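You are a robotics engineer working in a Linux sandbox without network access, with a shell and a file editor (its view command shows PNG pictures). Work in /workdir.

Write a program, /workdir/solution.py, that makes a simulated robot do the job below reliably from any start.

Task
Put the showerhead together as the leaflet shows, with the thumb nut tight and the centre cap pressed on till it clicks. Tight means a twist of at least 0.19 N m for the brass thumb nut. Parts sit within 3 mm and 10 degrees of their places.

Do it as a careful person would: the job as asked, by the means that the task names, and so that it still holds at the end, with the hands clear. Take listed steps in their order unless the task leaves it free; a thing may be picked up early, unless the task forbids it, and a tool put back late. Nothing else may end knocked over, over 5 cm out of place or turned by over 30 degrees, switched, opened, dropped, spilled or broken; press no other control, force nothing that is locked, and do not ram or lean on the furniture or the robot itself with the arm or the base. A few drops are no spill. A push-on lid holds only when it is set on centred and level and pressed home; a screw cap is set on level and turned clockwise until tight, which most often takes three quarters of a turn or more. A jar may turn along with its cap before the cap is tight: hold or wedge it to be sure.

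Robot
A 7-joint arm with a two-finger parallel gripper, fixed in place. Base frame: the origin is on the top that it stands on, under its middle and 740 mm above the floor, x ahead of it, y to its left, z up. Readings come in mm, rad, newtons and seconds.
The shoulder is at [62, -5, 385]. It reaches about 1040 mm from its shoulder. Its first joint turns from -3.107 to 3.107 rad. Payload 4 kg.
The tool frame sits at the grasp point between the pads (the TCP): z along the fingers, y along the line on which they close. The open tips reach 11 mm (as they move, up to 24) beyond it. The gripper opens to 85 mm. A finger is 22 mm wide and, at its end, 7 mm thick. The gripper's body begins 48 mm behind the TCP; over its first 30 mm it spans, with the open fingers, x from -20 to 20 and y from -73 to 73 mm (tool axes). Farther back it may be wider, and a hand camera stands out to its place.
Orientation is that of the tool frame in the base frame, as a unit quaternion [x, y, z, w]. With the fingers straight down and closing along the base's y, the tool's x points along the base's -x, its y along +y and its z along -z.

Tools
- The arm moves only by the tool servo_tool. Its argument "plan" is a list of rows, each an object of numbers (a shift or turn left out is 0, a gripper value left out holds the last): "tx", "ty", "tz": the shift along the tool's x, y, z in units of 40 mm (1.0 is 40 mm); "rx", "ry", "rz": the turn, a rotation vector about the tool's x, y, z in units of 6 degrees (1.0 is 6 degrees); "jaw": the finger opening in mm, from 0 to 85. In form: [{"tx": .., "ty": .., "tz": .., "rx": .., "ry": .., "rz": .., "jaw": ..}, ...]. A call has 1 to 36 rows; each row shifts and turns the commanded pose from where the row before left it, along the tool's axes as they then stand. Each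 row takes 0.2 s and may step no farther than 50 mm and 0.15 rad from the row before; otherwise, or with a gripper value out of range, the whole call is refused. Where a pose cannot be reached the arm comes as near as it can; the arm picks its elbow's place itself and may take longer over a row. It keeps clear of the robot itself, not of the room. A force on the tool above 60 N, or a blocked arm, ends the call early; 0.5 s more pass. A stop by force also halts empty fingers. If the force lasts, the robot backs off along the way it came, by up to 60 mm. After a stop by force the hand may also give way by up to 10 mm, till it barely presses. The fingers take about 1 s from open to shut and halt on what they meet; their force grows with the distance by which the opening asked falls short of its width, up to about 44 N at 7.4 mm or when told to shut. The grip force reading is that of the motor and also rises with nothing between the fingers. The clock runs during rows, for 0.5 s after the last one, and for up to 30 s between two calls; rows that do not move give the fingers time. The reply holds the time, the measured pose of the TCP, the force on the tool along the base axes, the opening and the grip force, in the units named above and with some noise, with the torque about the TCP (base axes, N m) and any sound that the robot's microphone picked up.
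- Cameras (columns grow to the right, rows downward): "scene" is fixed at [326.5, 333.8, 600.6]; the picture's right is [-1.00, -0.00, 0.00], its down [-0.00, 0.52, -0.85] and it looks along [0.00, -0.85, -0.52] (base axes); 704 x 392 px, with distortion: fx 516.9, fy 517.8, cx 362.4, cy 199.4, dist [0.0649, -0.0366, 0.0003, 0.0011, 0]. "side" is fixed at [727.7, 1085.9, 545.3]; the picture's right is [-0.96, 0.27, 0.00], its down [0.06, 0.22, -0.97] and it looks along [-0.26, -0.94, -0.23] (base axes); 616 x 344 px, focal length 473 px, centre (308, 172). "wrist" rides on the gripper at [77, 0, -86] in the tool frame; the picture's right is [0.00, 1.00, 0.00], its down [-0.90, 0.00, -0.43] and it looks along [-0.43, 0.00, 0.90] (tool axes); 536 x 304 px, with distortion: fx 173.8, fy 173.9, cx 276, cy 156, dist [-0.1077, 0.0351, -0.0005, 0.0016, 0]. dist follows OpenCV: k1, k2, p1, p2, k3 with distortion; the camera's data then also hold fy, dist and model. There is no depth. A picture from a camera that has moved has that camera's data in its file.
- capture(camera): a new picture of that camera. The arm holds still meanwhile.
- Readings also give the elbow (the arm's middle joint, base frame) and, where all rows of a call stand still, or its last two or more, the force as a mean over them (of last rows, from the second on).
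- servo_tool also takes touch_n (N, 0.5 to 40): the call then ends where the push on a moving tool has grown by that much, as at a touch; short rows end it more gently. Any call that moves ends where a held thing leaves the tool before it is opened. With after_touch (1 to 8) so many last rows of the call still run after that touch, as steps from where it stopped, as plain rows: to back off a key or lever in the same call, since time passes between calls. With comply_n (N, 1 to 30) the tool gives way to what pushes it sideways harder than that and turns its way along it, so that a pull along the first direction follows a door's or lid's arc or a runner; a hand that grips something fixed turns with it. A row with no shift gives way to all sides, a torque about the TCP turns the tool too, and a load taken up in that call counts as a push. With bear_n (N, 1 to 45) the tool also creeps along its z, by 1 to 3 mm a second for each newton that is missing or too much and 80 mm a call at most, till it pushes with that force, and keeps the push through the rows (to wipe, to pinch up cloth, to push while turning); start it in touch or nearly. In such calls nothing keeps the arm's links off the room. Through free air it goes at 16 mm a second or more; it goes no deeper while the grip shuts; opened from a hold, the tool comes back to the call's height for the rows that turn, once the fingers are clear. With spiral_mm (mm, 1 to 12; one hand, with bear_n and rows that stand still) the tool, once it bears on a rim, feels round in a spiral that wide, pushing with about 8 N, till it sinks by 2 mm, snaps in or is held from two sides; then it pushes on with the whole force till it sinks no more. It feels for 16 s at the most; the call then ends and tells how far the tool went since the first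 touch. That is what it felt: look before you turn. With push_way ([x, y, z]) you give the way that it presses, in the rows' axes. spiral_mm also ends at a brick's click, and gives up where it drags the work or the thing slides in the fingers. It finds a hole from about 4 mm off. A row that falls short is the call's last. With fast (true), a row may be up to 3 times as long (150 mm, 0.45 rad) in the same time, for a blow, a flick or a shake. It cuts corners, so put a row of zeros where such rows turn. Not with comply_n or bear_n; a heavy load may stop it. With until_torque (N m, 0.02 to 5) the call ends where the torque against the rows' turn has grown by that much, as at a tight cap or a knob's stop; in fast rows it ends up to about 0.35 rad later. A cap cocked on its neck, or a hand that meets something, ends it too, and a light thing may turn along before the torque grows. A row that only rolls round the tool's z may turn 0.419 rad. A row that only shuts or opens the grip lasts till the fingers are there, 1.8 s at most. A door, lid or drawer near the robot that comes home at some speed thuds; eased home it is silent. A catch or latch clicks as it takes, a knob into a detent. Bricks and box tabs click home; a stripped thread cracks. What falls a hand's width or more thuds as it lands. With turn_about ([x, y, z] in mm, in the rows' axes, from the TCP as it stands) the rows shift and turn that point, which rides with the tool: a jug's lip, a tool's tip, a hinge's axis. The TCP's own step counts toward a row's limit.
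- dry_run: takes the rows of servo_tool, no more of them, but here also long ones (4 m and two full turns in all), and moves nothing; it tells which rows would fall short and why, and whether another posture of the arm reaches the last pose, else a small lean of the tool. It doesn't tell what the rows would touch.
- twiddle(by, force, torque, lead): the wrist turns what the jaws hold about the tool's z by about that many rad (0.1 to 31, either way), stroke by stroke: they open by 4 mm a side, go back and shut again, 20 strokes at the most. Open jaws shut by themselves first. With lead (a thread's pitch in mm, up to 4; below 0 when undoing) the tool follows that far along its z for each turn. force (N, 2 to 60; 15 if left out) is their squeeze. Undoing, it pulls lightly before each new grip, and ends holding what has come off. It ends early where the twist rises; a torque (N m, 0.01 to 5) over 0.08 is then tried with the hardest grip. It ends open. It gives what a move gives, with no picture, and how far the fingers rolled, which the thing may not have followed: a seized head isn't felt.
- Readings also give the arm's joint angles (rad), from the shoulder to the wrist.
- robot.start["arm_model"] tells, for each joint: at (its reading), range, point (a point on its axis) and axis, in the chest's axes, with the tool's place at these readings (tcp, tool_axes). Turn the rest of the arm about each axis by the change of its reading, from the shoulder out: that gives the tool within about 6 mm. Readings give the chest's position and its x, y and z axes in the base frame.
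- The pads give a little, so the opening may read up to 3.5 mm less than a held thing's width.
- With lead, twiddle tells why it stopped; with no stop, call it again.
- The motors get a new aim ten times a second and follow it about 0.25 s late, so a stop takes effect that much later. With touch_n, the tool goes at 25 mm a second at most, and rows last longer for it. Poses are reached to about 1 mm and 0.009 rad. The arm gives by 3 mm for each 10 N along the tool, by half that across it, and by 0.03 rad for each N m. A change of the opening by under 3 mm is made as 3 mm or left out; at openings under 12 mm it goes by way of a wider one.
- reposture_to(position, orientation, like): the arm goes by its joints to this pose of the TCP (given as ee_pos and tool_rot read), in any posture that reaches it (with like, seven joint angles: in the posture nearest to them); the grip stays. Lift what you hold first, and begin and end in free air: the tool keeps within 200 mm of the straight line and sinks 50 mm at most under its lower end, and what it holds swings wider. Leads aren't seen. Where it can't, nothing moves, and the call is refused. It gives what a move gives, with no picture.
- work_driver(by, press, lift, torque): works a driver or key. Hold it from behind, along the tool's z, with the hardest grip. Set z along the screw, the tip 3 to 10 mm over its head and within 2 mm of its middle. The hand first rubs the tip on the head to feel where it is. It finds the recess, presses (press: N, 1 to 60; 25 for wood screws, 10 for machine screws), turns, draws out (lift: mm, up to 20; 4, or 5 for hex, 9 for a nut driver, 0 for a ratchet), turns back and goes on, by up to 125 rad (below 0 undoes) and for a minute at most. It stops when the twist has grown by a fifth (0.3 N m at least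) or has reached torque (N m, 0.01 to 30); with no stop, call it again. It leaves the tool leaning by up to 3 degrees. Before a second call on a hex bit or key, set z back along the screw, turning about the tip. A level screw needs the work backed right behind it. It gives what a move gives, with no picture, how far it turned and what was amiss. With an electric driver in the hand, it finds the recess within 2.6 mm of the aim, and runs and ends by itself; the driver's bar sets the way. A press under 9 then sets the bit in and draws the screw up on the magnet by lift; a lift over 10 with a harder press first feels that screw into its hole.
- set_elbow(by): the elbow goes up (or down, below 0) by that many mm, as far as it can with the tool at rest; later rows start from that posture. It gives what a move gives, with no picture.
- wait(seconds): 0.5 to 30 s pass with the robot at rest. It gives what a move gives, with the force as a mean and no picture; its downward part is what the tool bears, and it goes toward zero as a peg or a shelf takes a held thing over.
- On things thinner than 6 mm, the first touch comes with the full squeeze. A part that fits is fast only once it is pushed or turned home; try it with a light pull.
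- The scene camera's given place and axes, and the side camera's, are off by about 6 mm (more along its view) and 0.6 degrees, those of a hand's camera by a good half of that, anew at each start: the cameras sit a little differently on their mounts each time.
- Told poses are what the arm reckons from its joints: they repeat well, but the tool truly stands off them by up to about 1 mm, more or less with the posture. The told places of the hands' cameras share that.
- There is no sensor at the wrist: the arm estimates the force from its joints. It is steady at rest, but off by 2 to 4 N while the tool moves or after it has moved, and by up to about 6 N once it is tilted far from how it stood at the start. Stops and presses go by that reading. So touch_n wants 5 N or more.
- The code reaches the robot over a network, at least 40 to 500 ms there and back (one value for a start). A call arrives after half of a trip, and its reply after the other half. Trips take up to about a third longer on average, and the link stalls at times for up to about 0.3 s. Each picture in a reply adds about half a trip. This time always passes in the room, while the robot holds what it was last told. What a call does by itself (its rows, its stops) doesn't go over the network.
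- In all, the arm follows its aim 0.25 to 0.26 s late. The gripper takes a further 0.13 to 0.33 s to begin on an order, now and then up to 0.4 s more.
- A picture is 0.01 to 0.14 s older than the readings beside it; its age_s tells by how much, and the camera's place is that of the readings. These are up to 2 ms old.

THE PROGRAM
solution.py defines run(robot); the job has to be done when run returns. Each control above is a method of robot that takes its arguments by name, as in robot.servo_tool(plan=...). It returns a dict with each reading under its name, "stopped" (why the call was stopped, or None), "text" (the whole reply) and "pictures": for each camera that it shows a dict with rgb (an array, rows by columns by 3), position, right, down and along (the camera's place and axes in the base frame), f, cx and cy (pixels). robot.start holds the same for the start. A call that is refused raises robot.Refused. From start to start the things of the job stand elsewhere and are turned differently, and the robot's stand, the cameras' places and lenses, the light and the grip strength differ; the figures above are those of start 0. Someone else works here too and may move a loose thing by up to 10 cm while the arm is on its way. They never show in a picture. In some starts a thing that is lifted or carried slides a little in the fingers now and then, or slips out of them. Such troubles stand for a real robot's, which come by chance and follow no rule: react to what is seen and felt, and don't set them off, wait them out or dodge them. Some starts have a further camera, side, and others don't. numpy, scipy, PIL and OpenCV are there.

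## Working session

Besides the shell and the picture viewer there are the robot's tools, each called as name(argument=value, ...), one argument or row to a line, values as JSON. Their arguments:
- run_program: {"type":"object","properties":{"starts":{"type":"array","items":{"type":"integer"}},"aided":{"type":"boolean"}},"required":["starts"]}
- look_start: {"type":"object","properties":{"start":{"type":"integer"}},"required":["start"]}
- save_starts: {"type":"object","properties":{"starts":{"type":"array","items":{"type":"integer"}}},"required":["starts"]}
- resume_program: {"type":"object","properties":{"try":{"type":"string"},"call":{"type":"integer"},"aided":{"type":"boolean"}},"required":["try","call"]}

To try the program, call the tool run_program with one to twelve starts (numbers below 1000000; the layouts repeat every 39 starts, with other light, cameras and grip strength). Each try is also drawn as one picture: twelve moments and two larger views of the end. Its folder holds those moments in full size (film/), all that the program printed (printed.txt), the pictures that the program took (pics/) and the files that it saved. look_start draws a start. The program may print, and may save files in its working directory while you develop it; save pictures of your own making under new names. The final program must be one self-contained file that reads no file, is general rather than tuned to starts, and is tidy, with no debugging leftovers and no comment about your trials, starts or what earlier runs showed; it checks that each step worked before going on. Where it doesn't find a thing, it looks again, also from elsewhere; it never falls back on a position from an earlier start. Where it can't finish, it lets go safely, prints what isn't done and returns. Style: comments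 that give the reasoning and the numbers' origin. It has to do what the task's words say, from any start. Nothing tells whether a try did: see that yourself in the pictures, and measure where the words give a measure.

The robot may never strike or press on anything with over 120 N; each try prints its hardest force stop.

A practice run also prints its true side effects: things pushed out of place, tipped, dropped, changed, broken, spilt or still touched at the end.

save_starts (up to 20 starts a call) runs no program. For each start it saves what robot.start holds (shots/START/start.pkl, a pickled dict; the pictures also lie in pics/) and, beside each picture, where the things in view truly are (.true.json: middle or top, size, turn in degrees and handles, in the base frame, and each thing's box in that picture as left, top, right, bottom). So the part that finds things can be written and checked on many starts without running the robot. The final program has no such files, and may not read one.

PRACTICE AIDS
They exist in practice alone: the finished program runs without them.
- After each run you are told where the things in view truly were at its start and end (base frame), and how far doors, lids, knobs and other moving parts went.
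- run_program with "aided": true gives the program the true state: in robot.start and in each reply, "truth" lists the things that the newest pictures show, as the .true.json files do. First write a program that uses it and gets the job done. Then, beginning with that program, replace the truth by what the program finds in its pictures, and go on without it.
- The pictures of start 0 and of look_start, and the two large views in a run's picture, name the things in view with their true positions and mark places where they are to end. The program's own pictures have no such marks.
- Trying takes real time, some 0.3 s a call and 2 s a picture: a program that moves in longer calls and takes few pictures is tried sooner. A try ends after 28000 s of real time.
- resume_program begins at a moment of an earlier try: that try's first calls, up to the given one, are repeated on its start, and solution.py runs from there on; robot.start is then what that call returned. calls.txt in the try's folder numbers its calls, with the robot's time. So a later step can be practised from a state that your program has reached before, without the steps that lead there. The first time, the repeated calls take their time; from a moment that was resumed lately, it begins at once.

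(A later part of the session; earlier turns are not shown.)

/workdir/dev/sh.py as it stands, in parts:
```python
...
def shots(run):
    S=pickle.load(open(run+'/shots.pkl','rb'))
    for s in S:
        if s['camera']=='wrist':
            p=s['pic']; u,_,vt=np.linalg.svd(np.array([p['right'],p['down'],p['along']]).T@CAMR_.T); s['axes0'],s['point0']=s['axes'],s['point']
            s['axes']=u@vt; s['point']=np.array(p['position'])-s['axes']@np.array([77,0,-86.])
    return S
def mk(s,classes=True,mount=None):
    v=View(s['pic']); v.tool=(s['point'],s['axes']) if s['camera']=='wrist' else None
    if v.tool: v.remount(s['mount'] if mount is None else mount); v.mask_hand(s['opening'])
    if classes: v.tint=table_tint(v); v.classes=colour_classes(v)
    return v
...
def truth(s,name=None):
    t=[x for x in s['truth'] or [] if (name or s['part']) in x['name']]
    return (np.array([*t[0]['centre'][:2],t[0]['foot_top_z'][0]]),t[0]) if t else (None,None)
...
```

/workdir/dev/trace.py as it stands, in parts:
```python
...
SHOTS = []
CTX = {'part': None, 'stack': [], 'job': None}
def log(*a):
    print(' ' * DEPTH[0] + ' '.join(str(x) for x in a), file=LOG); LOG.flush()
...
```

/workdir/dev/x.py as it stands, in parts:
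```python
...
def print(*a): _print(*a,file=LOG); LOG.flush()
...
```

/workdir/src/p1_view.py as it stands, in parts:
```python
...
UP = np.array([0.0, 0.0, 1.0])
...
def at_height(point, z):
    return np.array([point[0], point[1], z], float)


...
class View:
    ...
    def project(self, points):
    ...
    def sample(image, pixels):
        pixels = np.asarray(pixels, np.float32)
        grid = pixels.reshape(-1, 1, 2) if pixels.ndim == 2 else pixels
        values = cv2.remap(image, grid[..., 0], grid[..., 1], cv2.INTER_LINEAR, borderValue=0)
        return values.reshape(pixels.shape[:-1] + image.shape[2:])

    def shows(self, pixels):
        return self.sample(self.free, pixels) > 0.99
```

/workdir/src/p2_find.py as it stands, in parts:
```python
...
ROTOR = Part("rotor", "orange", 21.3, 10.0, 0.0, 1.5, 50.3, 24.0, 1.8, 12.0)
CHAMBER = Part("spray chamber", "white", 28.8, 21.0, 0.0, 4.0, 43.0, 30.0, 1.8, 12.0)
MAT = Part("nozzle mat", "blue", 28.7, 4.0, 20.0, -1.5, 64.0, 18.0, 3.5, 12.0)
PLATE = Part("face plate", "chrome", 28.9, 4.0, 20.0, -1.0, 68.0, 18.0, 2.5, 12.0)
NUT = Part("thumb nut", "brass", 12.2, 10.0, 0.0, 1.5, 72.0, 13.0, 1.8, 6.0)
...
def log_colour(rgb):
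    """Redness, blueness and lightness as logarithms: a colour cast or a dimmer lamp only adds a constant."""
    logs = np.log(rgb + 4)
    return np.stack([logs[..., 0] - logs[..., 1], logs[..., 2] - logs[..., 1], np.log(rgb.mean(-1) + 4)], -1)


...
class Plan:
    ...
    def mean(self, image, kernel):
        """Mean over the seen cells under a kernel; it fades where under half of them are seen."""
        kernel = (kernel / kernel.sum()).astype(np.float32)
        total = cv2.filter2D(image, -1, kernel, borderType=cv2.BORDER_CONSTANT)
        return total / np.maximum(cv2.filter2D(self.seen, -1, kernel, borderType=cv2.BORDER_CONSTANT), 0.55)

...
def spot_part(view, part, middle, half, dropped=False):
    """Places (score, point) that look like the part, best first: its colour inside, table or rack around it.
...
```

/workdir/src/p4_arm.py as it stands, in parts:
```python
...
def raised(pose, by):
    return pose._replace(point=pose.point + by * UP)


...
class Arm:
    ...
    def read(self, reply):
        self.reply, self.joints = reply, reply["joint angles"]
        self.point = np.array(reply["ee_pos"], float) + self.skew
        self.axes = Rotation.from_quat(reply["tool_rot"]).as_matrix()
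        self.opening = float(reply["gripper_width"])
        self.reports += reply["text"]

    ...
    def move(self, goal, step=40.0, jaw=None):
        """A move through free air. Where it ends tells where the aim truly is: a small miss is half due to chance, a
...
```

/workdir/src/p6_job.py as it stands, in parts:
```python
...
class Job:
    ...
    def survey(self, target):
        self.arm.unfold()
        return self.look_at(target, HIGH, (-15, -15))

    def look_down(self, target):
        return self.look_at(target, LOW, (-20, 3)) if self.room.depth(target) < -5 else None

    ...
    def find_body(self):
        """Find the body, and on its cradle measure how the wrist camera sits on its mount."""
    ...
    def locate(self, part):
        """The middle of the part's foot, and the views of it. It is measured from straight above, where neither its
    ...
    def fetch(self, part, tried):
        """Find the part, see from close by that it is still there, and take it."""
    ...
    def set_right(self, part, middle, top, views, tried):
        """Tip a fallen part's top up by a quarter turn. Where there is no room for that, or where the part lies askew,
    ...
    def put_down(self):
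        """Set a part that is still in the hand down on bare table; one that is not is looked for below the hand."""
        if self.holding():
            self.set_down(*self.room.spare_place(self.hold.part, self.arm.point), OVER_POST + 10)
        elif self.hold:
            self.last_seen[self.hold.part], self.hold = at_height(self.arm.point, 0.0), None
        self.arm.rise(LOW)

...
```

```bash
cd /workdir; cat dev/b.sh dev/trace.py dev/x_tip.py dev/sh.py dev/lib.py dev/t27.py dev/s.py; ls runs
```

```text
cd /workdir; cat src/p*.py dev/trace.py "$@" > solution.py; python3 -c "import ast;ast.parse(open('solution.py').read())"; python3 -m pyflakes solution.py 2>/dev/null


# ---------------- development tracing
import pickle, traceback, functools
np.set_printoptions(precision=2, suppress=True, linewidth=220)
LOG = open('log.txt', 'w')
DEPTH = [0]
SHOTS = []
CTX = {'part': None, 'stack': [], 'job': None}
def log(*a):
    print(' ' * DEPTH[0] + ' '.join(str(x) for x in a), file=LOG); LOG.flush()
def brief(x):
    if isinstance(x, Part): return x.name
    if isinstance(x, View): return 'view'
    if isinstance(x, Pose): return f'P({x.point},{math.degrees(wrap(x.yaw)):.0f},{math.degrees(x.lean):.0f})'
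    if isinstance(x, Fit): return f'Fit({x.values},{x.share:.2f},{x.error:.2f})'
    if isinstance(x, (list, tuple)): return '[' + ','.join(brief(y) for y in x[:6]) + ']'
    if isinstance(x, (float, np.floating)): return f'{x:.2f}'
    if callable(x): return 'fn'
    return str(x)
def traced(f, name, args=True):
    @functools.wraps(f)
    def g(*a, **k):
        shown = [x for x in a if not isinstance(x, (Job, Arm))]
        if name == 'fit': CTX['part'] = a[1]
        if isinstance(a[0], Job): CTX['job'] = a[0]
        if args: log('>', name, *map(brief, shown), k or '')
        DEPTH[0] += 1; CTX['stack'].append(name)
        try:
            r = f(*a, **k)
        except Exception as e:
            DEPTH[0] -= 1; CTX['stack'].pop(); log('! ', name, repr(e)); raise
        DEPTH[0] -= 1; CTX['stack'].pop()
        if r is not None: log('<', name, brief(r))
        return r
    return g
for n, f in list(vars(Job).items()):
    if callable(f) and n not in ('__init__', 'guesses', 'off_body', 'seat_of', 'look_at', 'holding', 'survey', 'look_down', 'travel'):
        setattr(Job, n, traced(f, n, n not in ('spot', 'choose_grip', 'placing_yaw')))
for n in ('fit_part', 'quarter_heading'):
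    globals()[n] = traced(globals()[n], n, False)
class Spy:
    def __init__(s, r): s.r = r; s.start = r.start; s.Refused = r.Refused; s.n = 0; s.last = r.start
    def __getattr__(s, name):
        def call(**k):
            l = getattr(s.r, name)(**k); s.n += 1
            if name == 'capture':
                job, part = CTX['job'], CTX['part']
                t = [x for x in l.get('truth') or [] if part and part.name in x['name']]
                pic = l['pictures'][k['camera']]
                SHOTS.append(dict(call=s.n, camera=k['camera'], part=part and part.name, stack=list(CTX['stack']), truth=l.get('truth'),
                    pic={a: b for a, b in pic.items()}, point=job.arm.point, axes=job.arm.axes, opening=job.arm.opening, mount=job.arm.mount,
                    origin=job.origin, yaw=job.yaw, hold=job.hold and (job.hold.foot, job.hold.foot, job.hold.lean)))
                msg = ''
                if t:
                    t = t[0]; foot = np.array([*t['centre'][:2], t['foot_top_z'][0]])
                    msg = f"truth {foot} yaw {t['yaw']} tilt {t['tilt']}" + (f' inhand {(foot - job.arm.point) @ job.arm.axes - job.hold.foot} skew {job.arm.skew}' if job.hold else '')
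                log(f'#{s.n} shot{len(SHOTS) - 1}', k['camera'], msg)
            elif 'ee_pos' in l:
                s.last = l; job = CTX['job']
                extra = [x for x in l['text'].split('\n') if x.split(':')[0] not in ('time', 'ee_pos', 'tool_rot', 'wrist_force', 'wrist_torque', 'gripper_width', 'gripper_force', 'joint angles', 'elbow', "joints allow a turn about the tool's z of", 'chest position', 'chest axes', 'mean force')]
                o = {a: b for a, b in k.items() if a not in ('plan', 'push_way', 'position', 'orientation', 'like')}; extra = [x.replace('; the commanded pose is now the measured one', '; c=m').replace('the force on the tool changed by as much as was asked', 'touch') for x in extra]
                log(f"#{s.n} t{l['time']:.0f} {name[:5]}{len(k.get('plan', []))}", np.array(l['ee_pos']) + (CTX['job'].arm.skew if CTX['job'] else 0), 'F', np.array(l['wrist_force']), 'Tz', l['wrist_torque'][2], 'w', l['gripper_width'], 'g', l['gripper_force'], f"J3 {l['joint angles'][2]:.2f} J7 {l['joint angles'][6]:.2f} e{l['elbow'][2]:.0f}", o or '', extra or '', f'foot {(np.array(l["ee_pos"]) + job.arm.skew + job.arm.axes @ job.hold.foot)[2]:.1f}' if job and job.hold and 'touch_n' in k else '')
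            return l
        return call
_run = run
def run(robot):
    try:
        spy = Spy(robot); _run(spy)
        if CTX['job'].origin is not None:
            job = CTX['job']; job.look_down(job.origin + 60 * UP); log('END', job.origin, job.yaw, job.arm.mount, job.arm.skew)
    except Exception:
        log(traceback.format_exc()); raise
    finally:
        pickle.dump(SHOTS, open('shots.pkl', 'wb'))


def _run(robot):
    job = Job(robot); job.find_body()
    def seen(part):
        high = job.survey(job.last_seen[part])
        t = [x for x in SHOTS[-1]['truth'] if part.name in x['name']]
        p = np.array(t[0]['centre']) if t else job.last_seen[part]
        low = job.look_down(p)
        t = [x for x in SHOTS[-1]['truth'] if part.name in x['name']][0]
        log('STATE', part.name, t)
        return np.array(t['centre']), t['tilt'], [high, low]
    def step(part, c, tilt, views):
        if 60 < tilt < 120:
            top = at_height(job.tops[part], 0); top /= np.linalg.norm(top)
            job.set_right(part, at_height(c, part.radius), top, views, [])
        else:
            job.set_right(part, at_height(c, part.height / 2), -UP, views, [])
    for part in (LIMITER, CAP, NUT, ROTOR, CHAMBER, MAT, PLATE):
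        CTX['part'] = part
        try:
            if part.rest:
                job.fetch(part, []); job.arm.move(raised(job.arm.aim, 15), step=8); job.put_down()
            else:
                job.last_seen[part] = job.locate(part)[0]
            for k in range(4):
                c, tilt, views = seen(part)
                if tilt > 170: break
                try: step(part, c, tilt, views)
                except Miss as e: log('MISS', e); job.put_down()
        except Trouble as e:
            log('TROUBLE', e); job.put_down()
exec(open('/workdir/dev/lib.py').read())
def shots(run):
    S=pickle.load(open(run+'/shots.pkl','rb'))
    for s in S:
        if s['camera']=='wrist':
            p=s['pic']; u,_,vt=np.linalg.svd(np.array([p['right'],p['down'],p['along']]).T@CAMR_.T); s['axes0'],s['point0']=s['axes'],s['point']
            s['axes']=u@vt; s['point']=np.array(p['position'])-s['axes']@np.array([77,0,-86.])
    return S
def mk(s,classes=True,mount=None):
    v=View(s['pic']); v.tool=(s['point'],s['axes']) if s['camera']=='wrist' else None
    if v.tool: v.remount(s['mount'] if mount is None else mount); v.mask_hand(s['opening'])
    if classes: v.tint=table_tint(v); v.classes=colour_classes(v)
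    return v
def partof(s): return [p for p in PARTS if p.name==s['part']][0]
def truth(s,name=None):
    t=[x for x in s['truth'] or [] if (name or s['part']) in x['name']]
    return (np.array([*t[0]['centre'][:2],t[0]['foot_top_z'][0]]),t[0]) if t else (None,None)
def draw(v,outs,o,A,h,size=340):
    px=v.project(o); x0,y0=px[0]-h,px[1]-h; k=size/(2*h)
    M=np.array([[k,0,-(x0)*k],[0,k,-(y0)*k]]); im=cv2.warpAffine(vis.gain(v.rgb),M,(size,size),flags=cv2.INTER_CUBIC)
    for ol in outs:
        if len(ol.points):
            for p in v.project(o+ol.points@A.T): cv2.circle(im,(int(round((p[0]-x0)*k)),int(round((p[1]-y0)*k))),1,(255,0,255),-1)
    return im
import glob,sys,json,pickle,time
sys.path.insert(0,'/workdir/dev')
import vis
exec(''.join(open(f).read() for f in sorted(glob.glob('/workdir/src/p*.py'))))
np.set_printoptions(precision=2,suppress=True,linewidth=200)
CAMR_=np.array([[0,1,0],[-0.9024,0,-0.4311],[-0.4311,0,0.9024]]).T
def mkview(path,opening=85.,tint=None):
    p=vis.load(path)
    tool=None
    if 'wrist' in path:
        Rc=np.array([p['right'],p['down'],p['along']]).T; R=Rc@CAMR_.T; u,_,vt=np.linalg.svd(R); R=u@vt
        tool=(p['position']-R@np.array([77,0,-86.]),R)
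    v=View(p); v.tool=tool
    if tool: v.mask_hand(opening)
    v.tint=table_tint(v) if tint is None else tint; v.classes=colour_classes(v)
    return v
exec(open('/workdir/dev/sh.py').read())
run=sys.argv[1]; S=shots(run); ims=[]
for k in map(int,sys.argv[2:]):
    s=S[k]; v=mk(s); p=partof(s); c=v.position*[1,1,0]; F=spot_part(v,p,c,120,True)
    if F: c=F[0][1]
    d=np.linalg.norm(c-v.position)
    im=draw(v,[],c,None,(p.radius+10)*174/d,300); cv2.putText(im,f"{k} {F[0][0] if F else 0:.2f} z{s['point'][2]:.0f}",(3,15),0,0.5,(255,255,255)); ims.append(im)
vis.save('/workdir/dev/o.png',vis.grid(ims,6))
import sys,re,glob,os
for run in sorted(sum([glob.glob('/workdir/runs/'+a+'*') for a in sys.argv[1:]],[])):
    L=open(run+'/log.txt').read().split('\n'); print('==',os.path.basename(run),open(run+'/printed.txt').read().strip()[-150:])
    cur=None; rows=[]; stack=[]
    for l in L:
        t=l.strip()
        if l.startswith('> fit '): rows.append([t.split()[-1][:4]+':']); cur=rows[-1]; hops=0
        if cur is None:
            if t.startswith('!') or 'repos' in t: print('  ',t[:150])
            continue
        if t.startswith('< choose_grip'): m=re.search(r',(-?\d+)\)',t); cur.append('G'+(m.group(1) if m.group(1) not in('0','-0') else ''))
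        elif t.startswith('< feel_top'): cur.append('top%+.1f'%float(t.split()[-1]))
        elif t.startswith('< screw_down'): cur.append('screw'+t.split()[-1][0])
        elif t.startswith('> take_again'): cur.append('AGAIN')
        elif t.startswith('> flip') or t.startswith('> stand') or t.startswith('> nudge'): cur.append(t.split()[1].upper())
        elif t.startswith('> see_held'): stack=['s']
        elif t.startswith('#') and 'inhand' in t and stack:
            v=[float(x) for x in re.search(r'inhand \[(.*?)\]',t).group(1).split()]; tilt=re.search(r'tilt (\d+)',t).group(1)
            if max(map(abs,v[::2]))>2.6 or int(tilt)>3: cur.append('inh(%.1f,%.1f,%.1f t%s)'%(*v,tilt))
            stack=[]
        elif t.startswith('!') and re.match(r'! +(fetch|bring|lower|fit|take_again|put_down|rescue|feel_top|screw_down) ',t): cur.append('!'+re.sub(r'.*(Miss|Trouble)\(.','',t)[-52:-2].replace('the ','').replace('; commanded pose is now measured one','')+'!')
        elif t.startswith('#') and 'heard' in t: cur.append('<'+re.search(r'heard: ([a-z ]*)',t).group(1)[:14]+'>')
        elif t.startswith('#') and 'repos' in t: cur.append('REPOS')
        elif t.startswith('#') and re.search(r'shot\d+ (scene|side)',t): cur.append('c')
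        if t.startswith('#') and ' foot ' in t: cur.append(t.split()[-1])
        if t.startswith('#') and 'left the tool' in t: cur.append('LEFT'+t.split()[0])
        if t.startswith('Traceback'): cur.append('CRASH')
    print('   '+' | '.join(' '.join(r) for r in rows))
003_start4
004_start4
005_start4
006_start0
006_start12
006_start13
006_start35
006_start4
006_start9
007_start4
008_start4
009_start4
010_start4
011_start4
012_start4
013_start4
014_start4
015_start4
016_start4
017_start4
018_start4
019_start4
020_start0
020_start13
020_start14
020_start9
021_start0
022_start0
023_start13
023_start25
023_start37
023_start9
024_start13
025_start9
026_start14
027_start14
028_start14
029_start14
```

View /workdir/start0/pics/000_scene.png

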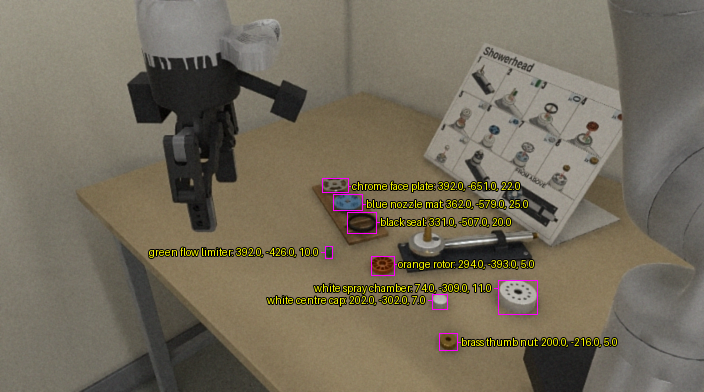

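```bash
cd /workdir; cat > dev/x_tip.py <<'EOF'


def _run(robot):
    job = Job(robot); job.find_body()
    def seen(part):
        high = job.survey(job.last_seen[part])
        low = job.look_down(job.last_seen[part])
        t = [x for x in SHOTS[-1]['truth'] or [] if part.name in x['name']]
        log('STATE', part.name, t)
        if t: return np.array(t[0]['centre']), t[0]['tilt'], [high, low]
        f = spot_part(low, part, job.last_seen[part], 60, True)
        return (f[0][1] if f else job.last_seen[part]), 180, [high, low]
    def step(part, c, tilt, views):
        if 60 < tilt < 120:
            top = at_height(job.tops[part], 0); top /= np.linalg.norm(top)
            job.set_right(part, at_height(c, part.radius), top, views, [])
        else:
            job.set_right(part, at_height(c, part.height / 2), -UP, views, [])
    for part in (NUT, ROTOR, CHAMBER, MAT, PLATE):
        CTX['part'] = part
        try:
            if part.rest:
                job.fetch(part, []); job.arm.move(raised(job.arm.aim, 15), step=8); job.put_down()
            else:
                job.last_seen[part] = job.locate(part)[0]
            for k in range(4):
                c, tilt, views = seen(part)
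                if tilt > 165: break
                try: step(part, c, tilt, views)
                except Miss as e: log('MISS', e); job.put_down()
        except Trouble as e:
            log('TROUBLE', e); job.put_down()
EOF
sh dev/b.sh dev/x_tip.py
```

```text
(no output)
```

run_program(
  starts=[14],
  aided=true,
)

```text
start 14: the program ran to its end; ended at 322 s after 190 calls; force stops 0; side effects: none; picture: runs/030_start14/film.png
truly, at the start (base frame, mm): green flow limiter middle [411.0, 238.0, 10.0], turned -150.0 degrees; black seal middle [727.0, 160.0, 20.0], turned 143.0 degrees; orange rotor middle [527.0, 285.0, 5.0], turned -24.0 degrees; white spray chamber middle [613.0, -4.0, 11.0], turned -109.0 degrees; blue nozzle mat middle [789.0, 113.0, 25.0], turned 163.0 degrees; chrome face plate middle [851.0, 66.0, 22.0], turned 128.0 degrees; brass thumb nut middle [571.0, 214.0, 5.0], turned -174.0 degrees; white centre cap middle [511.0, 183.0, 7.0], turned -22.0 degrees
truly, at the end (base frame, mm):
```

```bash
cd /workdir; grep -n "STATE\|MISS\|TROUBLE\|set_right\|Trace\|shot.* wrist" runs/030_start14/log.txt | cut -c1-260 | tail -80
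```

```text
4: #3 shot0 wrist 
7:  #5 shot1 wrist 
9:  #7 shot2 wrist 
11:  #9 shot3 wrist 
13:  #11 shot4 wrist 
15:  #13 shot5 wrist 
17:  #15 shot6 wrist 
26: #18 shot7 wrist truth [571. 214.   0.] yaw -174.0 tilt 0
29: #20 shot8 wrist truth [571. 214.   0.] yaw -174.0 tilt 0
33: #23 shot9 wrist truth [571. 214.   0.] yaw -174.0 tilt 0
40: #27 shot12 wrist truth [571. 214.   0.] yaw -174.0 tilt 0
43: #29 shot13 wrist truth [571. 214.   0.] yaw -174.0 tilt 0
47: #32 shot14 wrist truth [571. 214.   0.] yaw -174.0 tilt 0
54: #36 shot17 wrist truth [571. 214.   0.] yaw -174.0 tilt 0
57: #38 shot18 wrist truth [571. 214.   0.] yaw -174.0 tilt 0
61: #41 shot19 wrist truth [571. 214.   0.] yaw -174.0 tilt 0
64: #43 shot20 wrist truth [571. 214.   0.] yaw -174.0 tilt 0
67: #45 shot21 wrist truth [571. 214.   0.] yaw -174.0 tilt 0
75: #50 shot24 wrist truth [571. 214.   0.] yaw -174.0 tilt 0
78: #52 shot25 wrist truth [571. 214.   0.] yaw -174.0 tilt 0
81: #54 shot26 wrist truth [571. 214.   0.] yaw -174.0 tilt 0
85: #57 shot27 wrist truth [571. 214.   0.] yaw -174.0 tilt 0
88: #59 shot28 wrist truth [571. 214.   0.] yaw -174.0 tilt 0
95:TROUBLE the thumb nut was not found
104: #64 shot31 wrist truth [527. 285.   0.] yaw -24.0 tilt 0
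107: #66 shot32 wrist truth [527. 285.   0.] yaw -24.0 tilt 0
113:#69 shot33 wrist truth [527. 285.   0.] yaw -24.0 tilt 0
115:#71 shot34 wrist truth [527. 285.   0.] yaw -24.0 tilt 0
116:STATE rotor [{'name': 'orange rotor', 'centre': [527.0, 285.0, 5.0], 'size': [42.0, 42.0, 10.0], 'yaw': -24.0, 'tilt': 0, 'foot_top_z': [0.0, 10.0]}]
117:> set_right rotor [527. 285.   5.] [-0. -0. -1.] [view,view] [] 
140:#89 shot35 wrist truth [350. 351.   0.] yaw -69.0 tilt 0
142:#91 shot36 wrist truth [350. 351.   0.] yaw -69.0 tilt 0
143:STATE rotor [{'name': 'orange rotor', 'centre': [350.0, 351.0, 5.0], 'size': [42.0, 42.0, 10.0], 'yaw': -69.0, 'tilt': 0, 'foot_top_z': [0.0, 10.0]}]
144:> set_right rotor [350. 351.   5.] [-0. -0. -1.] [view,view] [] 
163:#106 shot37 wrist truth [351. 353.  -8.] yaw -100.0 tilt 90
165:#108 shot38 wrist truth [351. 353.  -8.] yaw -100.0 tilt 90
166:STATE rotor [{'name': 'orange rotor', 'centre': [351.0, 353.0, 21.0], 'size': [42.0, 42.0, 10.0], 'yaw': -100.0, 'tilt': 90, 'foot_top_z': [-8.0, 51.0]}]
167:> set_right rotor [351.  353.   21.3] [ 0.98 -0.17  0.  ] [view,view] [] 
186:#123 shot39 wrist 
188:#125 shot40 wrist 
189:STATE rotor []
198: #128 shot41 wrist 
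201: #130 shot42 wrist 
207:#133 shot43 wrist 
209:#135 shot44 wrist 
210:STATE spray chamber []
220:  #138 shot45 wrist 
223:  #140 shot46 wrist 
231: #143 shot47 wrist 
252:#158 shot48 wrist 
254:#160 shot49 wrist 
255:STATE nozzle mat []
267:  #165 shot50 wrist 
270:  #167 shot51 wrist 
278: #170 shot52 wrist 
300:#186 shot53 wrist 
302:#188 shot54 wrist 
303:STATE face plate []
305:#190 shot55 wrist 
```

```bash
cd /workdir; sed -n 1,50p runs/030_start14/log.txt | cut -c1-220; python3 dev/t27.py runs/030_start14 8 9 34 38 40 42 46 49 51 54
```

```text
> find_body 
 #1 t6 servo1 [327.04 439.66 310.32] F [-2.  -2.4 -1.2] Tz -0.07 w 85.3 g 0.1 J3 -0.14 J7 2.05 e740   
 #2 t12 servo23 [635.94 114.76 309.42] F [-0.6 -2.1  0.7] Tz 0.11 w 85.3 g 0.0 J3 0.60 J7 0.27 e681   
 #3 shot0 wrist 
 > calibrate view [601.49 103.45   4.11] 
  #4 t15 servo6 [542.36  92.4  130.98] F [-1.4 -1.5  0.1] Tz -0.07 w 85.3 g 0.1 J3 0.51 J7 0.46 e670   
  #5 shot1 wrist 
  #6 t18 servo13 [589.77 162.24 129.27] F [-0.8 -2.9 -0.8] Tz 0.01 w 85.3 g 0.1 J3 0.88 J7 -1.07 e597   
  #7 shot2 wrist 
  #8 t20 servo2 [601.36 103.52 130.34] F [-0.3 -0.1 -0.4] Tz -0.01 w 85.3 g 0.1 J3 0.88 J7 -0.95 e598   
  #9 shot3 wrist 
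  #10 t23 servo13 [601.82 103.15 130.02] F [ 1.2 -0.8 -1. ] Tz -0.12 w 85.3 g 0.1 J3 0.52 J7 0.40 e638   
  #11 shot4 wrist 
  #12 t27 servo13 [601.79 104.12 130.65] F [-0.8 -0.8  0. ] Tz 0.0 w 85.3 g 0.2 J3 0.13 J7 1.68 e655   
  #13 shot5 wrist 
  #14 t28 servo2 [612.61  44.89 129.83] F [ 1.3 -1.9 -1. ] Tz 0.07 w 85.3 g 0.0 J3 0.11 J7 1.77 e653   
  #15 shot6 wrist 
 < calibrate True
> locate thumb nut 
 < spot [[0.96,[577.5 215.    7. ]]]
 < spot [[0.27,[492.5 -92.5   7. ]]]
 < spot [[0.74,[595.  207.5   7. ]],[0.57,[777.5  45.    7. ]],[0.54,[ 545.  -107.5    7. ]],[0.49,[752.5  52.5   7. ]]]
 < spot []
 #16 t32 servo7 [612.55  44.12 310.15] F [ 0.5 -3.4 -0.9] Tz -0.04 w 85.3 g 0.0 J3 0.13 J7 1.74 e719   
 #17 t35 servo11 [602.95 224.82 309.85] F [ 1.  -0.4  0.6] Tz -0.1 w 85.3 g 0.1 J3 0.47 J7 0.21 e688   
 #18 shot7 wrist truth [571. 214.   0.] yaw -174.0 tilt 0
 < spot [[0.51,[571.  214.5   7. ]]]
 #19 t37 servo5 [499.49 184.59 150.2 ] F [-0.3 -2.7  0.3] Tz -0.02 w 85.3 g 0.0 J3 0.40 J7 0.35 e694   
 #20 shot8 wrist truth [571. 214.   0.] yaw -174.0 tilt 0
 < spot []
 #21 t39 servo6 [499.2  184.58 309.5 ] F [-1.  -1.  -0.9] Tz -0.12 w 85.3 g 0.0 J3 0.50 J7 0.23 e751   
 #22 t42 servo8 [762.6   44.68 309.2 ] F [ 0.7 -1.4 -1.5] Tz -0.05 w 85.3 g 0.0 J3 0.52 J7 0.16 e612   
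 #23 shot9 wrist truth [571. 214.   0.] yaw -174.0 tilt 0
 < spot []
 #24 shot10 scene truth [571. 214.   0.] yaw -174.0 tilt 0
 #25 shot11 side truth [571. 214.   0.] yaw -174.0 tilt 0
 < spot [[0.96,[575. 215.   7.]]]
 < spot [[0.73,[595.  207.5   7. ]],[0.58,[777.5  45.    7. ]],[0.54,[ 545.  -107.5    7. ]],[0.49,[752.5  52.5   7. ]]]
 #26 t45 servo7 [ 572.12 -113.19  310.27] F [ 1.5 -2.5  1.9] Tz 0.01 w 85.3 g 0.2 J3 0.62 J7 0.30 e723   
 #27 shot12 wrist truth [571. 214.   0.] yaw -174.0 tilt 0
 < spot [[0.26,[594.  148.5   7. ]]]
 #28 t48 servo8 [519.83 127.71 149.53] F [-0.7 -3.2 -0.5] Tz 0.0 w 85.3 g 0.0 J3 0.40 J7 0.36 e693   
 #29 shot13 wrist truth [571. 214.   0.] yaw -174.0 tilt 0
 < spot []
 #30 t50 servo6 [520.1  127.2  310.92] F [ 0.2 -0.5 -0.6] Tz -0.03 w 85.3 g 0.1 J3 0.51 J7 0.24 e751   
 #31 t53 servo7 [750.4   -8.6  310.42] F [-1.5 -2.2  0. ] Tz -0.01 w 85.3 g 0.0 J3 0.53 J7 0.18 e630   
 #32 shot14 wrist truth [571. 214.   0.] yaw -174.0 tilt 0
 < spot []
 #33 shot15 scene truth [571. 214.   0.] yaw -174.0 tilt 0
 #34 shot16 side truth [571. 214.   0.] yaw -174.0 tilt 0
```

View /workdir/dev/o.png

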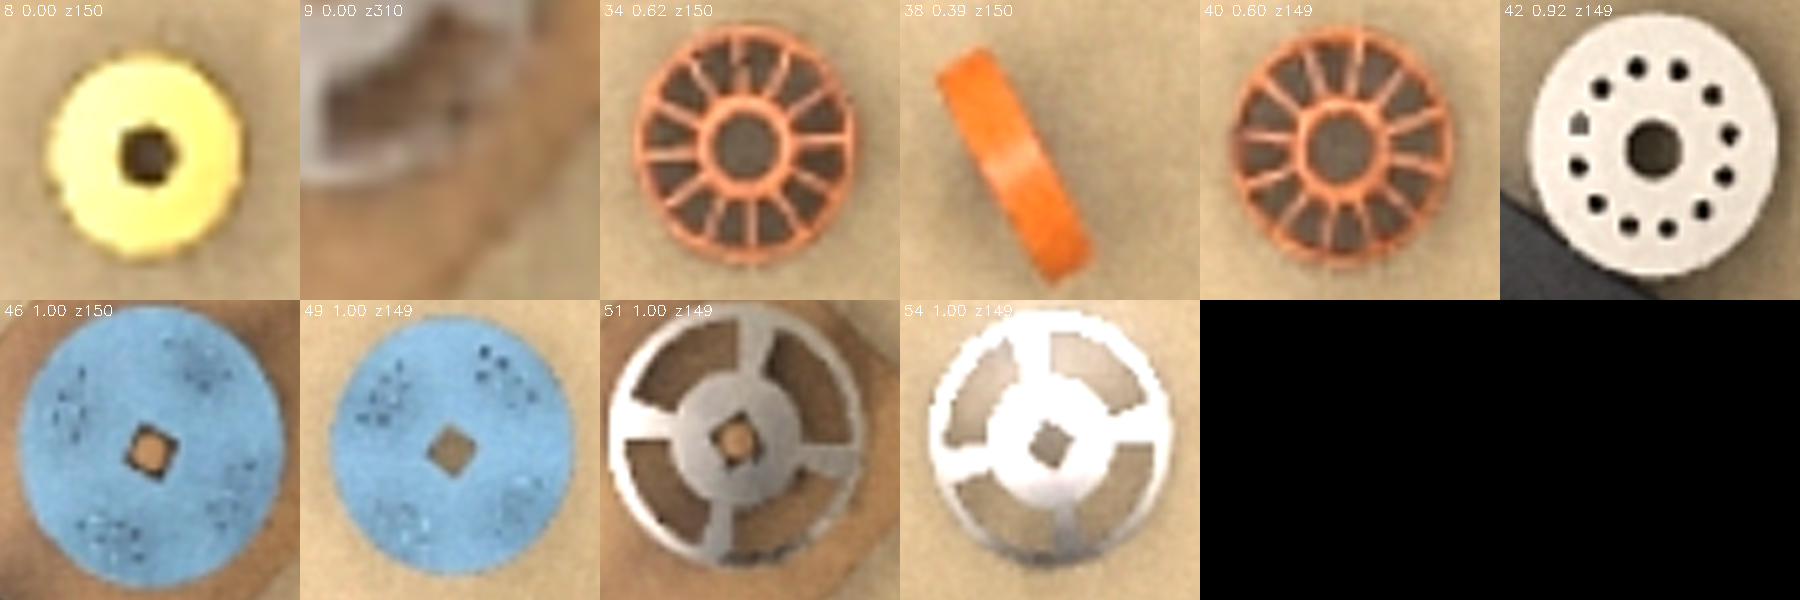

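```bash
cd /workdir; cat > dev/t30.py <<'EOF'
exec(open('/workdir/dev/sh.py').read())
for run in sorted(glob.glob('/workdir/runs/0[123]*')):
    try: S=shots(run)
    except Exception as e: continue
    for k,s in enumerate(S):
        if s['camera']!='wrist' or not s['truth']: continue
        f,t=truth(s,'thumb nut')
        if f is None or f[2]>3: continue
        v=mk(s); px=v.project(f+[[8,0,10],[0,8,10],[-8,0,10],[0,-8,10]])
        if not v.shows(px).all() or np.linalg.norm((v.position-f)[:2])>0.6*v.position[2]: continue
        rgb=v.sample(v.rgb,px).mean(0); c=log_colour(rgb); tb=log_colour(v.sample(cv2.blur(v.rgb,(5,5)),v.project(f+[[25,0,0]]))[0])
        F=spot_part(v,NUT,f,30)
        print(run[-11:],k,int(v.position[2]),rgb.round(),(c[:2]-v.tint).round(2),round(c[2]-tb[2],2),round(F[0][0],2) if F else 0)
EOF
python3 dev/t30.py | awk '{print}' | sort -k9 | head -70
```

```text
027_start14 15 397 [252. 215. 120.] [ 0.   -0.26] 0.25 0
028_start14 19 397 [252. 215. 120.] [ 0.   -0.27] 0.25 0
029_start14 15 397 [250. 214. 119.] [ 0.   -0.27] 0.25 0
020_start13 0 375 [95. 74. 40.] [ 0.1  -0.28] -0.0 0.95
030_start14 25 408 [151. 117.  57.] [ 0.1  -0.38] -0.26 0.73
023_start13 22 391 [116.  89.  43.] [ 0.1  -0.39] -0.07 0.86
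/023_start9 30 378 [142. 114.  57.] [ 0.1  -0.43] -0.29 0.84
023_start13 5 215 [95. 72. 33.] [ 0.1  -0.44] 0.02 1.0
023_start25 25 375 [137. 106.  46.] [ 0.1  -0.45] -0.18 0.9
030_start14 20 398 [180. 140.  64.] [ 0.1  -0.49] -0.2 0.98
026_start14 8 395 [183. 146.  80.] [ 0.07 -0.27] -0.06 0.42
023_start25 3 375 [195. 158.  84.] [ 0.06 -0.28] 0.05 0.43
/023_start9 45 378 [228. 192. 110.] [ 0.05 -0.3 ] 0.17 0.33
023_start25 50 376 [245. 203. 105.] [ 0.04 -0.31] 0.31 0.32
026_start14 13 396 [135. 105.  55.] [ 0.09 -0.32] -0.34 0.88
028_start14 21 397 [245. 208. 115.] [ 0.01 -0.32] 3.88 0.38
023_start13 0 375 [83. 64. 33.] [ 0.11 -0.33] -0.01 0.95
/020_start0 40 372 [182. 150.  79.] [ 0.06 -0.33] 0.23 0.37
/020_start0 46 373 [167. 138.  73.] [ 0.05 -0.33] 0.26 0.39
030_start14 7 397 [190. 150.  76.] [ 0.08 -0.34] -0.06 0.34
026_start14 9 396 [167. 132.  71.] [ 0.08 -0.34] -0.23 0.97
/019_start4 40 374 [175. 147.  79.] [ 0.06 -0.34] 0.19 0.41
030_start14 17 398 [230. 184.  97.] [ 0.07 -0.36] -0.0 0.78
023_start13 37 369 [184. 147.  76.] [ 0.08 -0.36] 0.44 0.61
/023_start9 47 160 [192. 158.  82.] [ 0.08 -0.37] -0.01 0.85
023_start37 50 379 [158. 121.  58.] [ 0.09 -0.37] -0.12 0.52
020_start14 21 207 [251. 211. 110.] [ 0.03 -0.37] 0.22 0.54
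029_start14 7 398 [191. 150.  74.] [ 0.08 -0.38] -0.12 0.75
023_start37 24 393 [128.  96.  45.] [ 0.11 -0.38] -0.23 0.64
027_start14 7 398 [193. 152.  75.] [ 0.08 -0.39] -0.11 0.72
028_start14 9 397 [173. 134.  66.] [ 0.09 -0.39] -0.13 0.72
028_start14 7 398 [172. 135.  66.] [ 0.08 -0.39] -0.13 0.73
029_start14 13 398 [188. 148.  72.] [ 0.08 -0.39] -0.15 0.7
030_start14 31 398 [144. 110.  53.] [ 0.11 -0.39] -0.24 0.77
/019_start4 7 374 [99. 80. 40.] [ 0.09 -0.39] -0.33 0.73
020_start13 4 215 [68. 51. 24.] [ 0.12 -0.4 ] -0.04 1.0
029_start14 11 398 [183. 144.  70.] [ 0.08 -0.4 ] -0.14 0.73
029_start14 9 398 [171. 134.  65.] [ 0.09 -0.4 ] -0.15 0.75
023_start25 47 236 [204. 163.  76.] [ 0.08 -0.4 ] 0.08 0.82
023_start13 27 370 [136. 105.  51.] [ 0.09 -0.4 ] 0.11 0.9
027_start14 9 397 [174. 136.  65.] [ 0.08 -0.41] -0.14 0.75
/020_start9 22 377 [132. 104.  52.] [ 0.11 -0.41] -0.28 0.78
023_start13 12 371 [135. 104.  50.] [ 0.09 -0.41] 0.01 0.86
/023_start9 46 226 [155. 126.  63.] [ 0.09 -0.42] -0.14 0.86
020_start14 7 378 [176. 137.  65.] [ 0.09 -0.42] -0.16 0.8
020_start13 5 216 [92. 70. 32.] [ 0.09 -0.42] 0.03 1.0
/019_start4 41 234 [168. 138.  68.] [ 0.08 -0.42] 0.11 0.8
023_start25 48 157 [217. 174.  79.] [ 0.07 -0.42] 0.2 0.91
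023_start37 0 376 [136. 101.  45.] [ 0.12 -0.43] -0.28 0.8
/020_start9 7 377 [124.  97.  48.] [ 0.12 -0.43] -0.33 0.92
020_start14 27 237 [235. 186.  91.] [ 0.08 -0.43] 0.06 0.81
030_start14 27 397 [163. 124.  58.] [ 0.11 -0.44] -0.25 0.9
030_start14 33 399 [152. 115.  53.] [ 0.12 -0.44] -0.26 0.82
/023_start9 7 378 [126.  99.  48.] [ 0.12 -0.44] -0.29 0.92
023_start25 51 237 [213. 170.  76.] [ 0.08 -0.44] 0.07 0.81
/020_start0 41 226 [146. 116.  54.] [ 0.09 -0.44] 0.07 0.87
023_start37 51 240 [197. 151.  67.] [ 0.09 -0.45] 0.0 0.82
028_start14 1 216 [250. 207.  99.] [ 0.04 -0.45] 0.04 0.85
/020_start0 47 227 [139. 110.  51.] [ 0.09 -0.45] 0.06 0.89
020_start14 26 210 [244. 198.  95.] [ 0.06 -0.45] 0.1 0.8
023_start25 52 158 [212. 168.  74.] [ 0.08 -0.45] 0.12 0.91
029_start14 1 216 [228. 181.  85.] [ 0.08 -0.46] 0.04 0.87
030_start14 1 216 [251. 208.  99.] [ 0.04 -0.46] 0.05 0.84
023_start37 52 161 [213. 167.  74.] [ 0.08 -0.46] 0.35 0.93
023_start13 4 215 [66. 50. 21.] [ 0.11 -0.47] -0.07 1.0
023_start37 25 241 [130.  97.  41.] [ 0.12 -0.47] -0.15 0.97
020_start14 1 215 [225. 179.  84.] [ 0.08 -0.47] 0.03 0.85
027_start14 1 216 [226. 177.  83.] [ 0.09 -0.47] 0.03 0.85
/019_start4 11 210 [150. 123.  57.] [ 0.09 -0.47] 0.11 0.92
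023_start37 28 222 [175. 132.  57.] [ 0.11 -0.47] 3.44 0.96
```

```bash
cd /workdir; python3 dev/t30.py | awk '{print $NF, $0}' | sort -n | head -24; cat > dev/t31.py <<'EOF'
exec(open('/workdir/dev/sh.py').read())
S=shots('runs/030_start14'); s=S[8]; v=mk(s); f,t=truth(s,'thumb nut'); print(v.tint)
for r in (0,4,6,8,10,11,12,13,14,16,20,30):
    px=v.project(f+[r,0,10]); rgb=v.sample(v.rgb,px[None])[0]; print(r,rgb.round(),(log_colour(rgb)[:2]-v.tint).round(2),log_colour(rgb)[2].round(2))
EOF
python3 dev/t31.py
```

```text
0 020_start14 0 375 [254. 239. 147.] [-0.1  -0.16] 0.28 0
0 020_start14 5 215 [255. 254. 245.] [-0.15  0.25] 0.39 0
0 023_start25 40 377 [254. 237. 133.] [-0.08 -0.23] 0.36 0
0 023_start37 44 385 [255. 244. 158.] [-0.12 -0.1 ] 0.45 0
0 026_start14 0 395 [246. 232. 147.] [-0.11 -0.13] 0.31 0
0 027_start14 0 395 [247. 239. 153.] [-0.13 -0.12] 0.29 0
0 027_start14 13 398 [255. 230. 127.] [-0.05 -0.27] 0.21 0
0 027_start14 15 397 [252. 215. 120.] [ 0.   -0.26] 0.25 0
0 027_start14 5 216 [255. 254. 245.] [-0.15  0.25] 0.39 0
0 028_start14 0 395 [244. 230. 147.] [-0.11 -0.12] 0.3 0
0 028_start14 17 398 [255. 240. 135.] [-0.1  -0.26] 0.22 0
0 028_start14 19 397 [252. 215. 120.] [ 0.   -0.27] 0.25 0
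0 028_start14 20 238 [254. 254. 191.] [-0.15 -0.02] 4.08 0
0 028_start14 5 216 [255. 255. 232.] [-0.15  0.19] 0.42 0
0 029_start14 0 395 [248. 240. 153.] [-0.13 -0.12] 0.29 0
0 029_start14 15 397 [250. 214. 119.] [ 0.   -0.27] 0.25 0
0 029_start14 17 398 [254. 227. 126.] [-0.04 -0.27] 0.24 0
0 029_start14 19 397 [255. 254. 180.] [-0.14 -0.07] 0.31 0
0 029_start14 21 397 [255. 254. 180.] [-0.14 -0.07] 0.32 0
0 029_start14 5 215 [255. 254. 245.] [-0.15  0.25] 0.39 0
0 030_start14 0 395 [248. 233. 147.] [-0.1  -0.13] 0.32 0
0 030_start14 13 237 [254. 254. 203.] [-0.14  0.05] 0.37 0
0 030_start14 18 237 [254. 237. 144.] [-0.08 -0.22] 0.32 0
0 030_start14 19 399 [255. 244. 175.] [-0.12 -0.01] 0.4 0
[ 0.14 -0.27]
0 [84. 66. 49.] [ 0.08 -0.02] 4.25
4 [242. 227. 139.] [-0.08 -0.21] 5.33
6 [254. 253. 146.] [-0.14 -0.27] 5.4
8 [255. 254. 149.] [-0.14 -0.26] 5.41
10 [254. 249. 152.] [-0.13 -0.22] 5.4
11 [237. 218. 134.] [-0.06 -0.21] 5.3
12 [182. 155.  89.] [ 0.01 -0.27] 4.98
13 [169. 142.  93.] [ 0.02 -0.14] 4.93
14 [172. 145. 104.] [ 0.02 -0.05] 4.97
16 [178. 152. 112.] [ 0.01 -0.03] 5.02
20 [201. 173. 132.] [-0. -0.] 5.15
30 [216. 183. 142.] [0.02 0.01] 5.22
```

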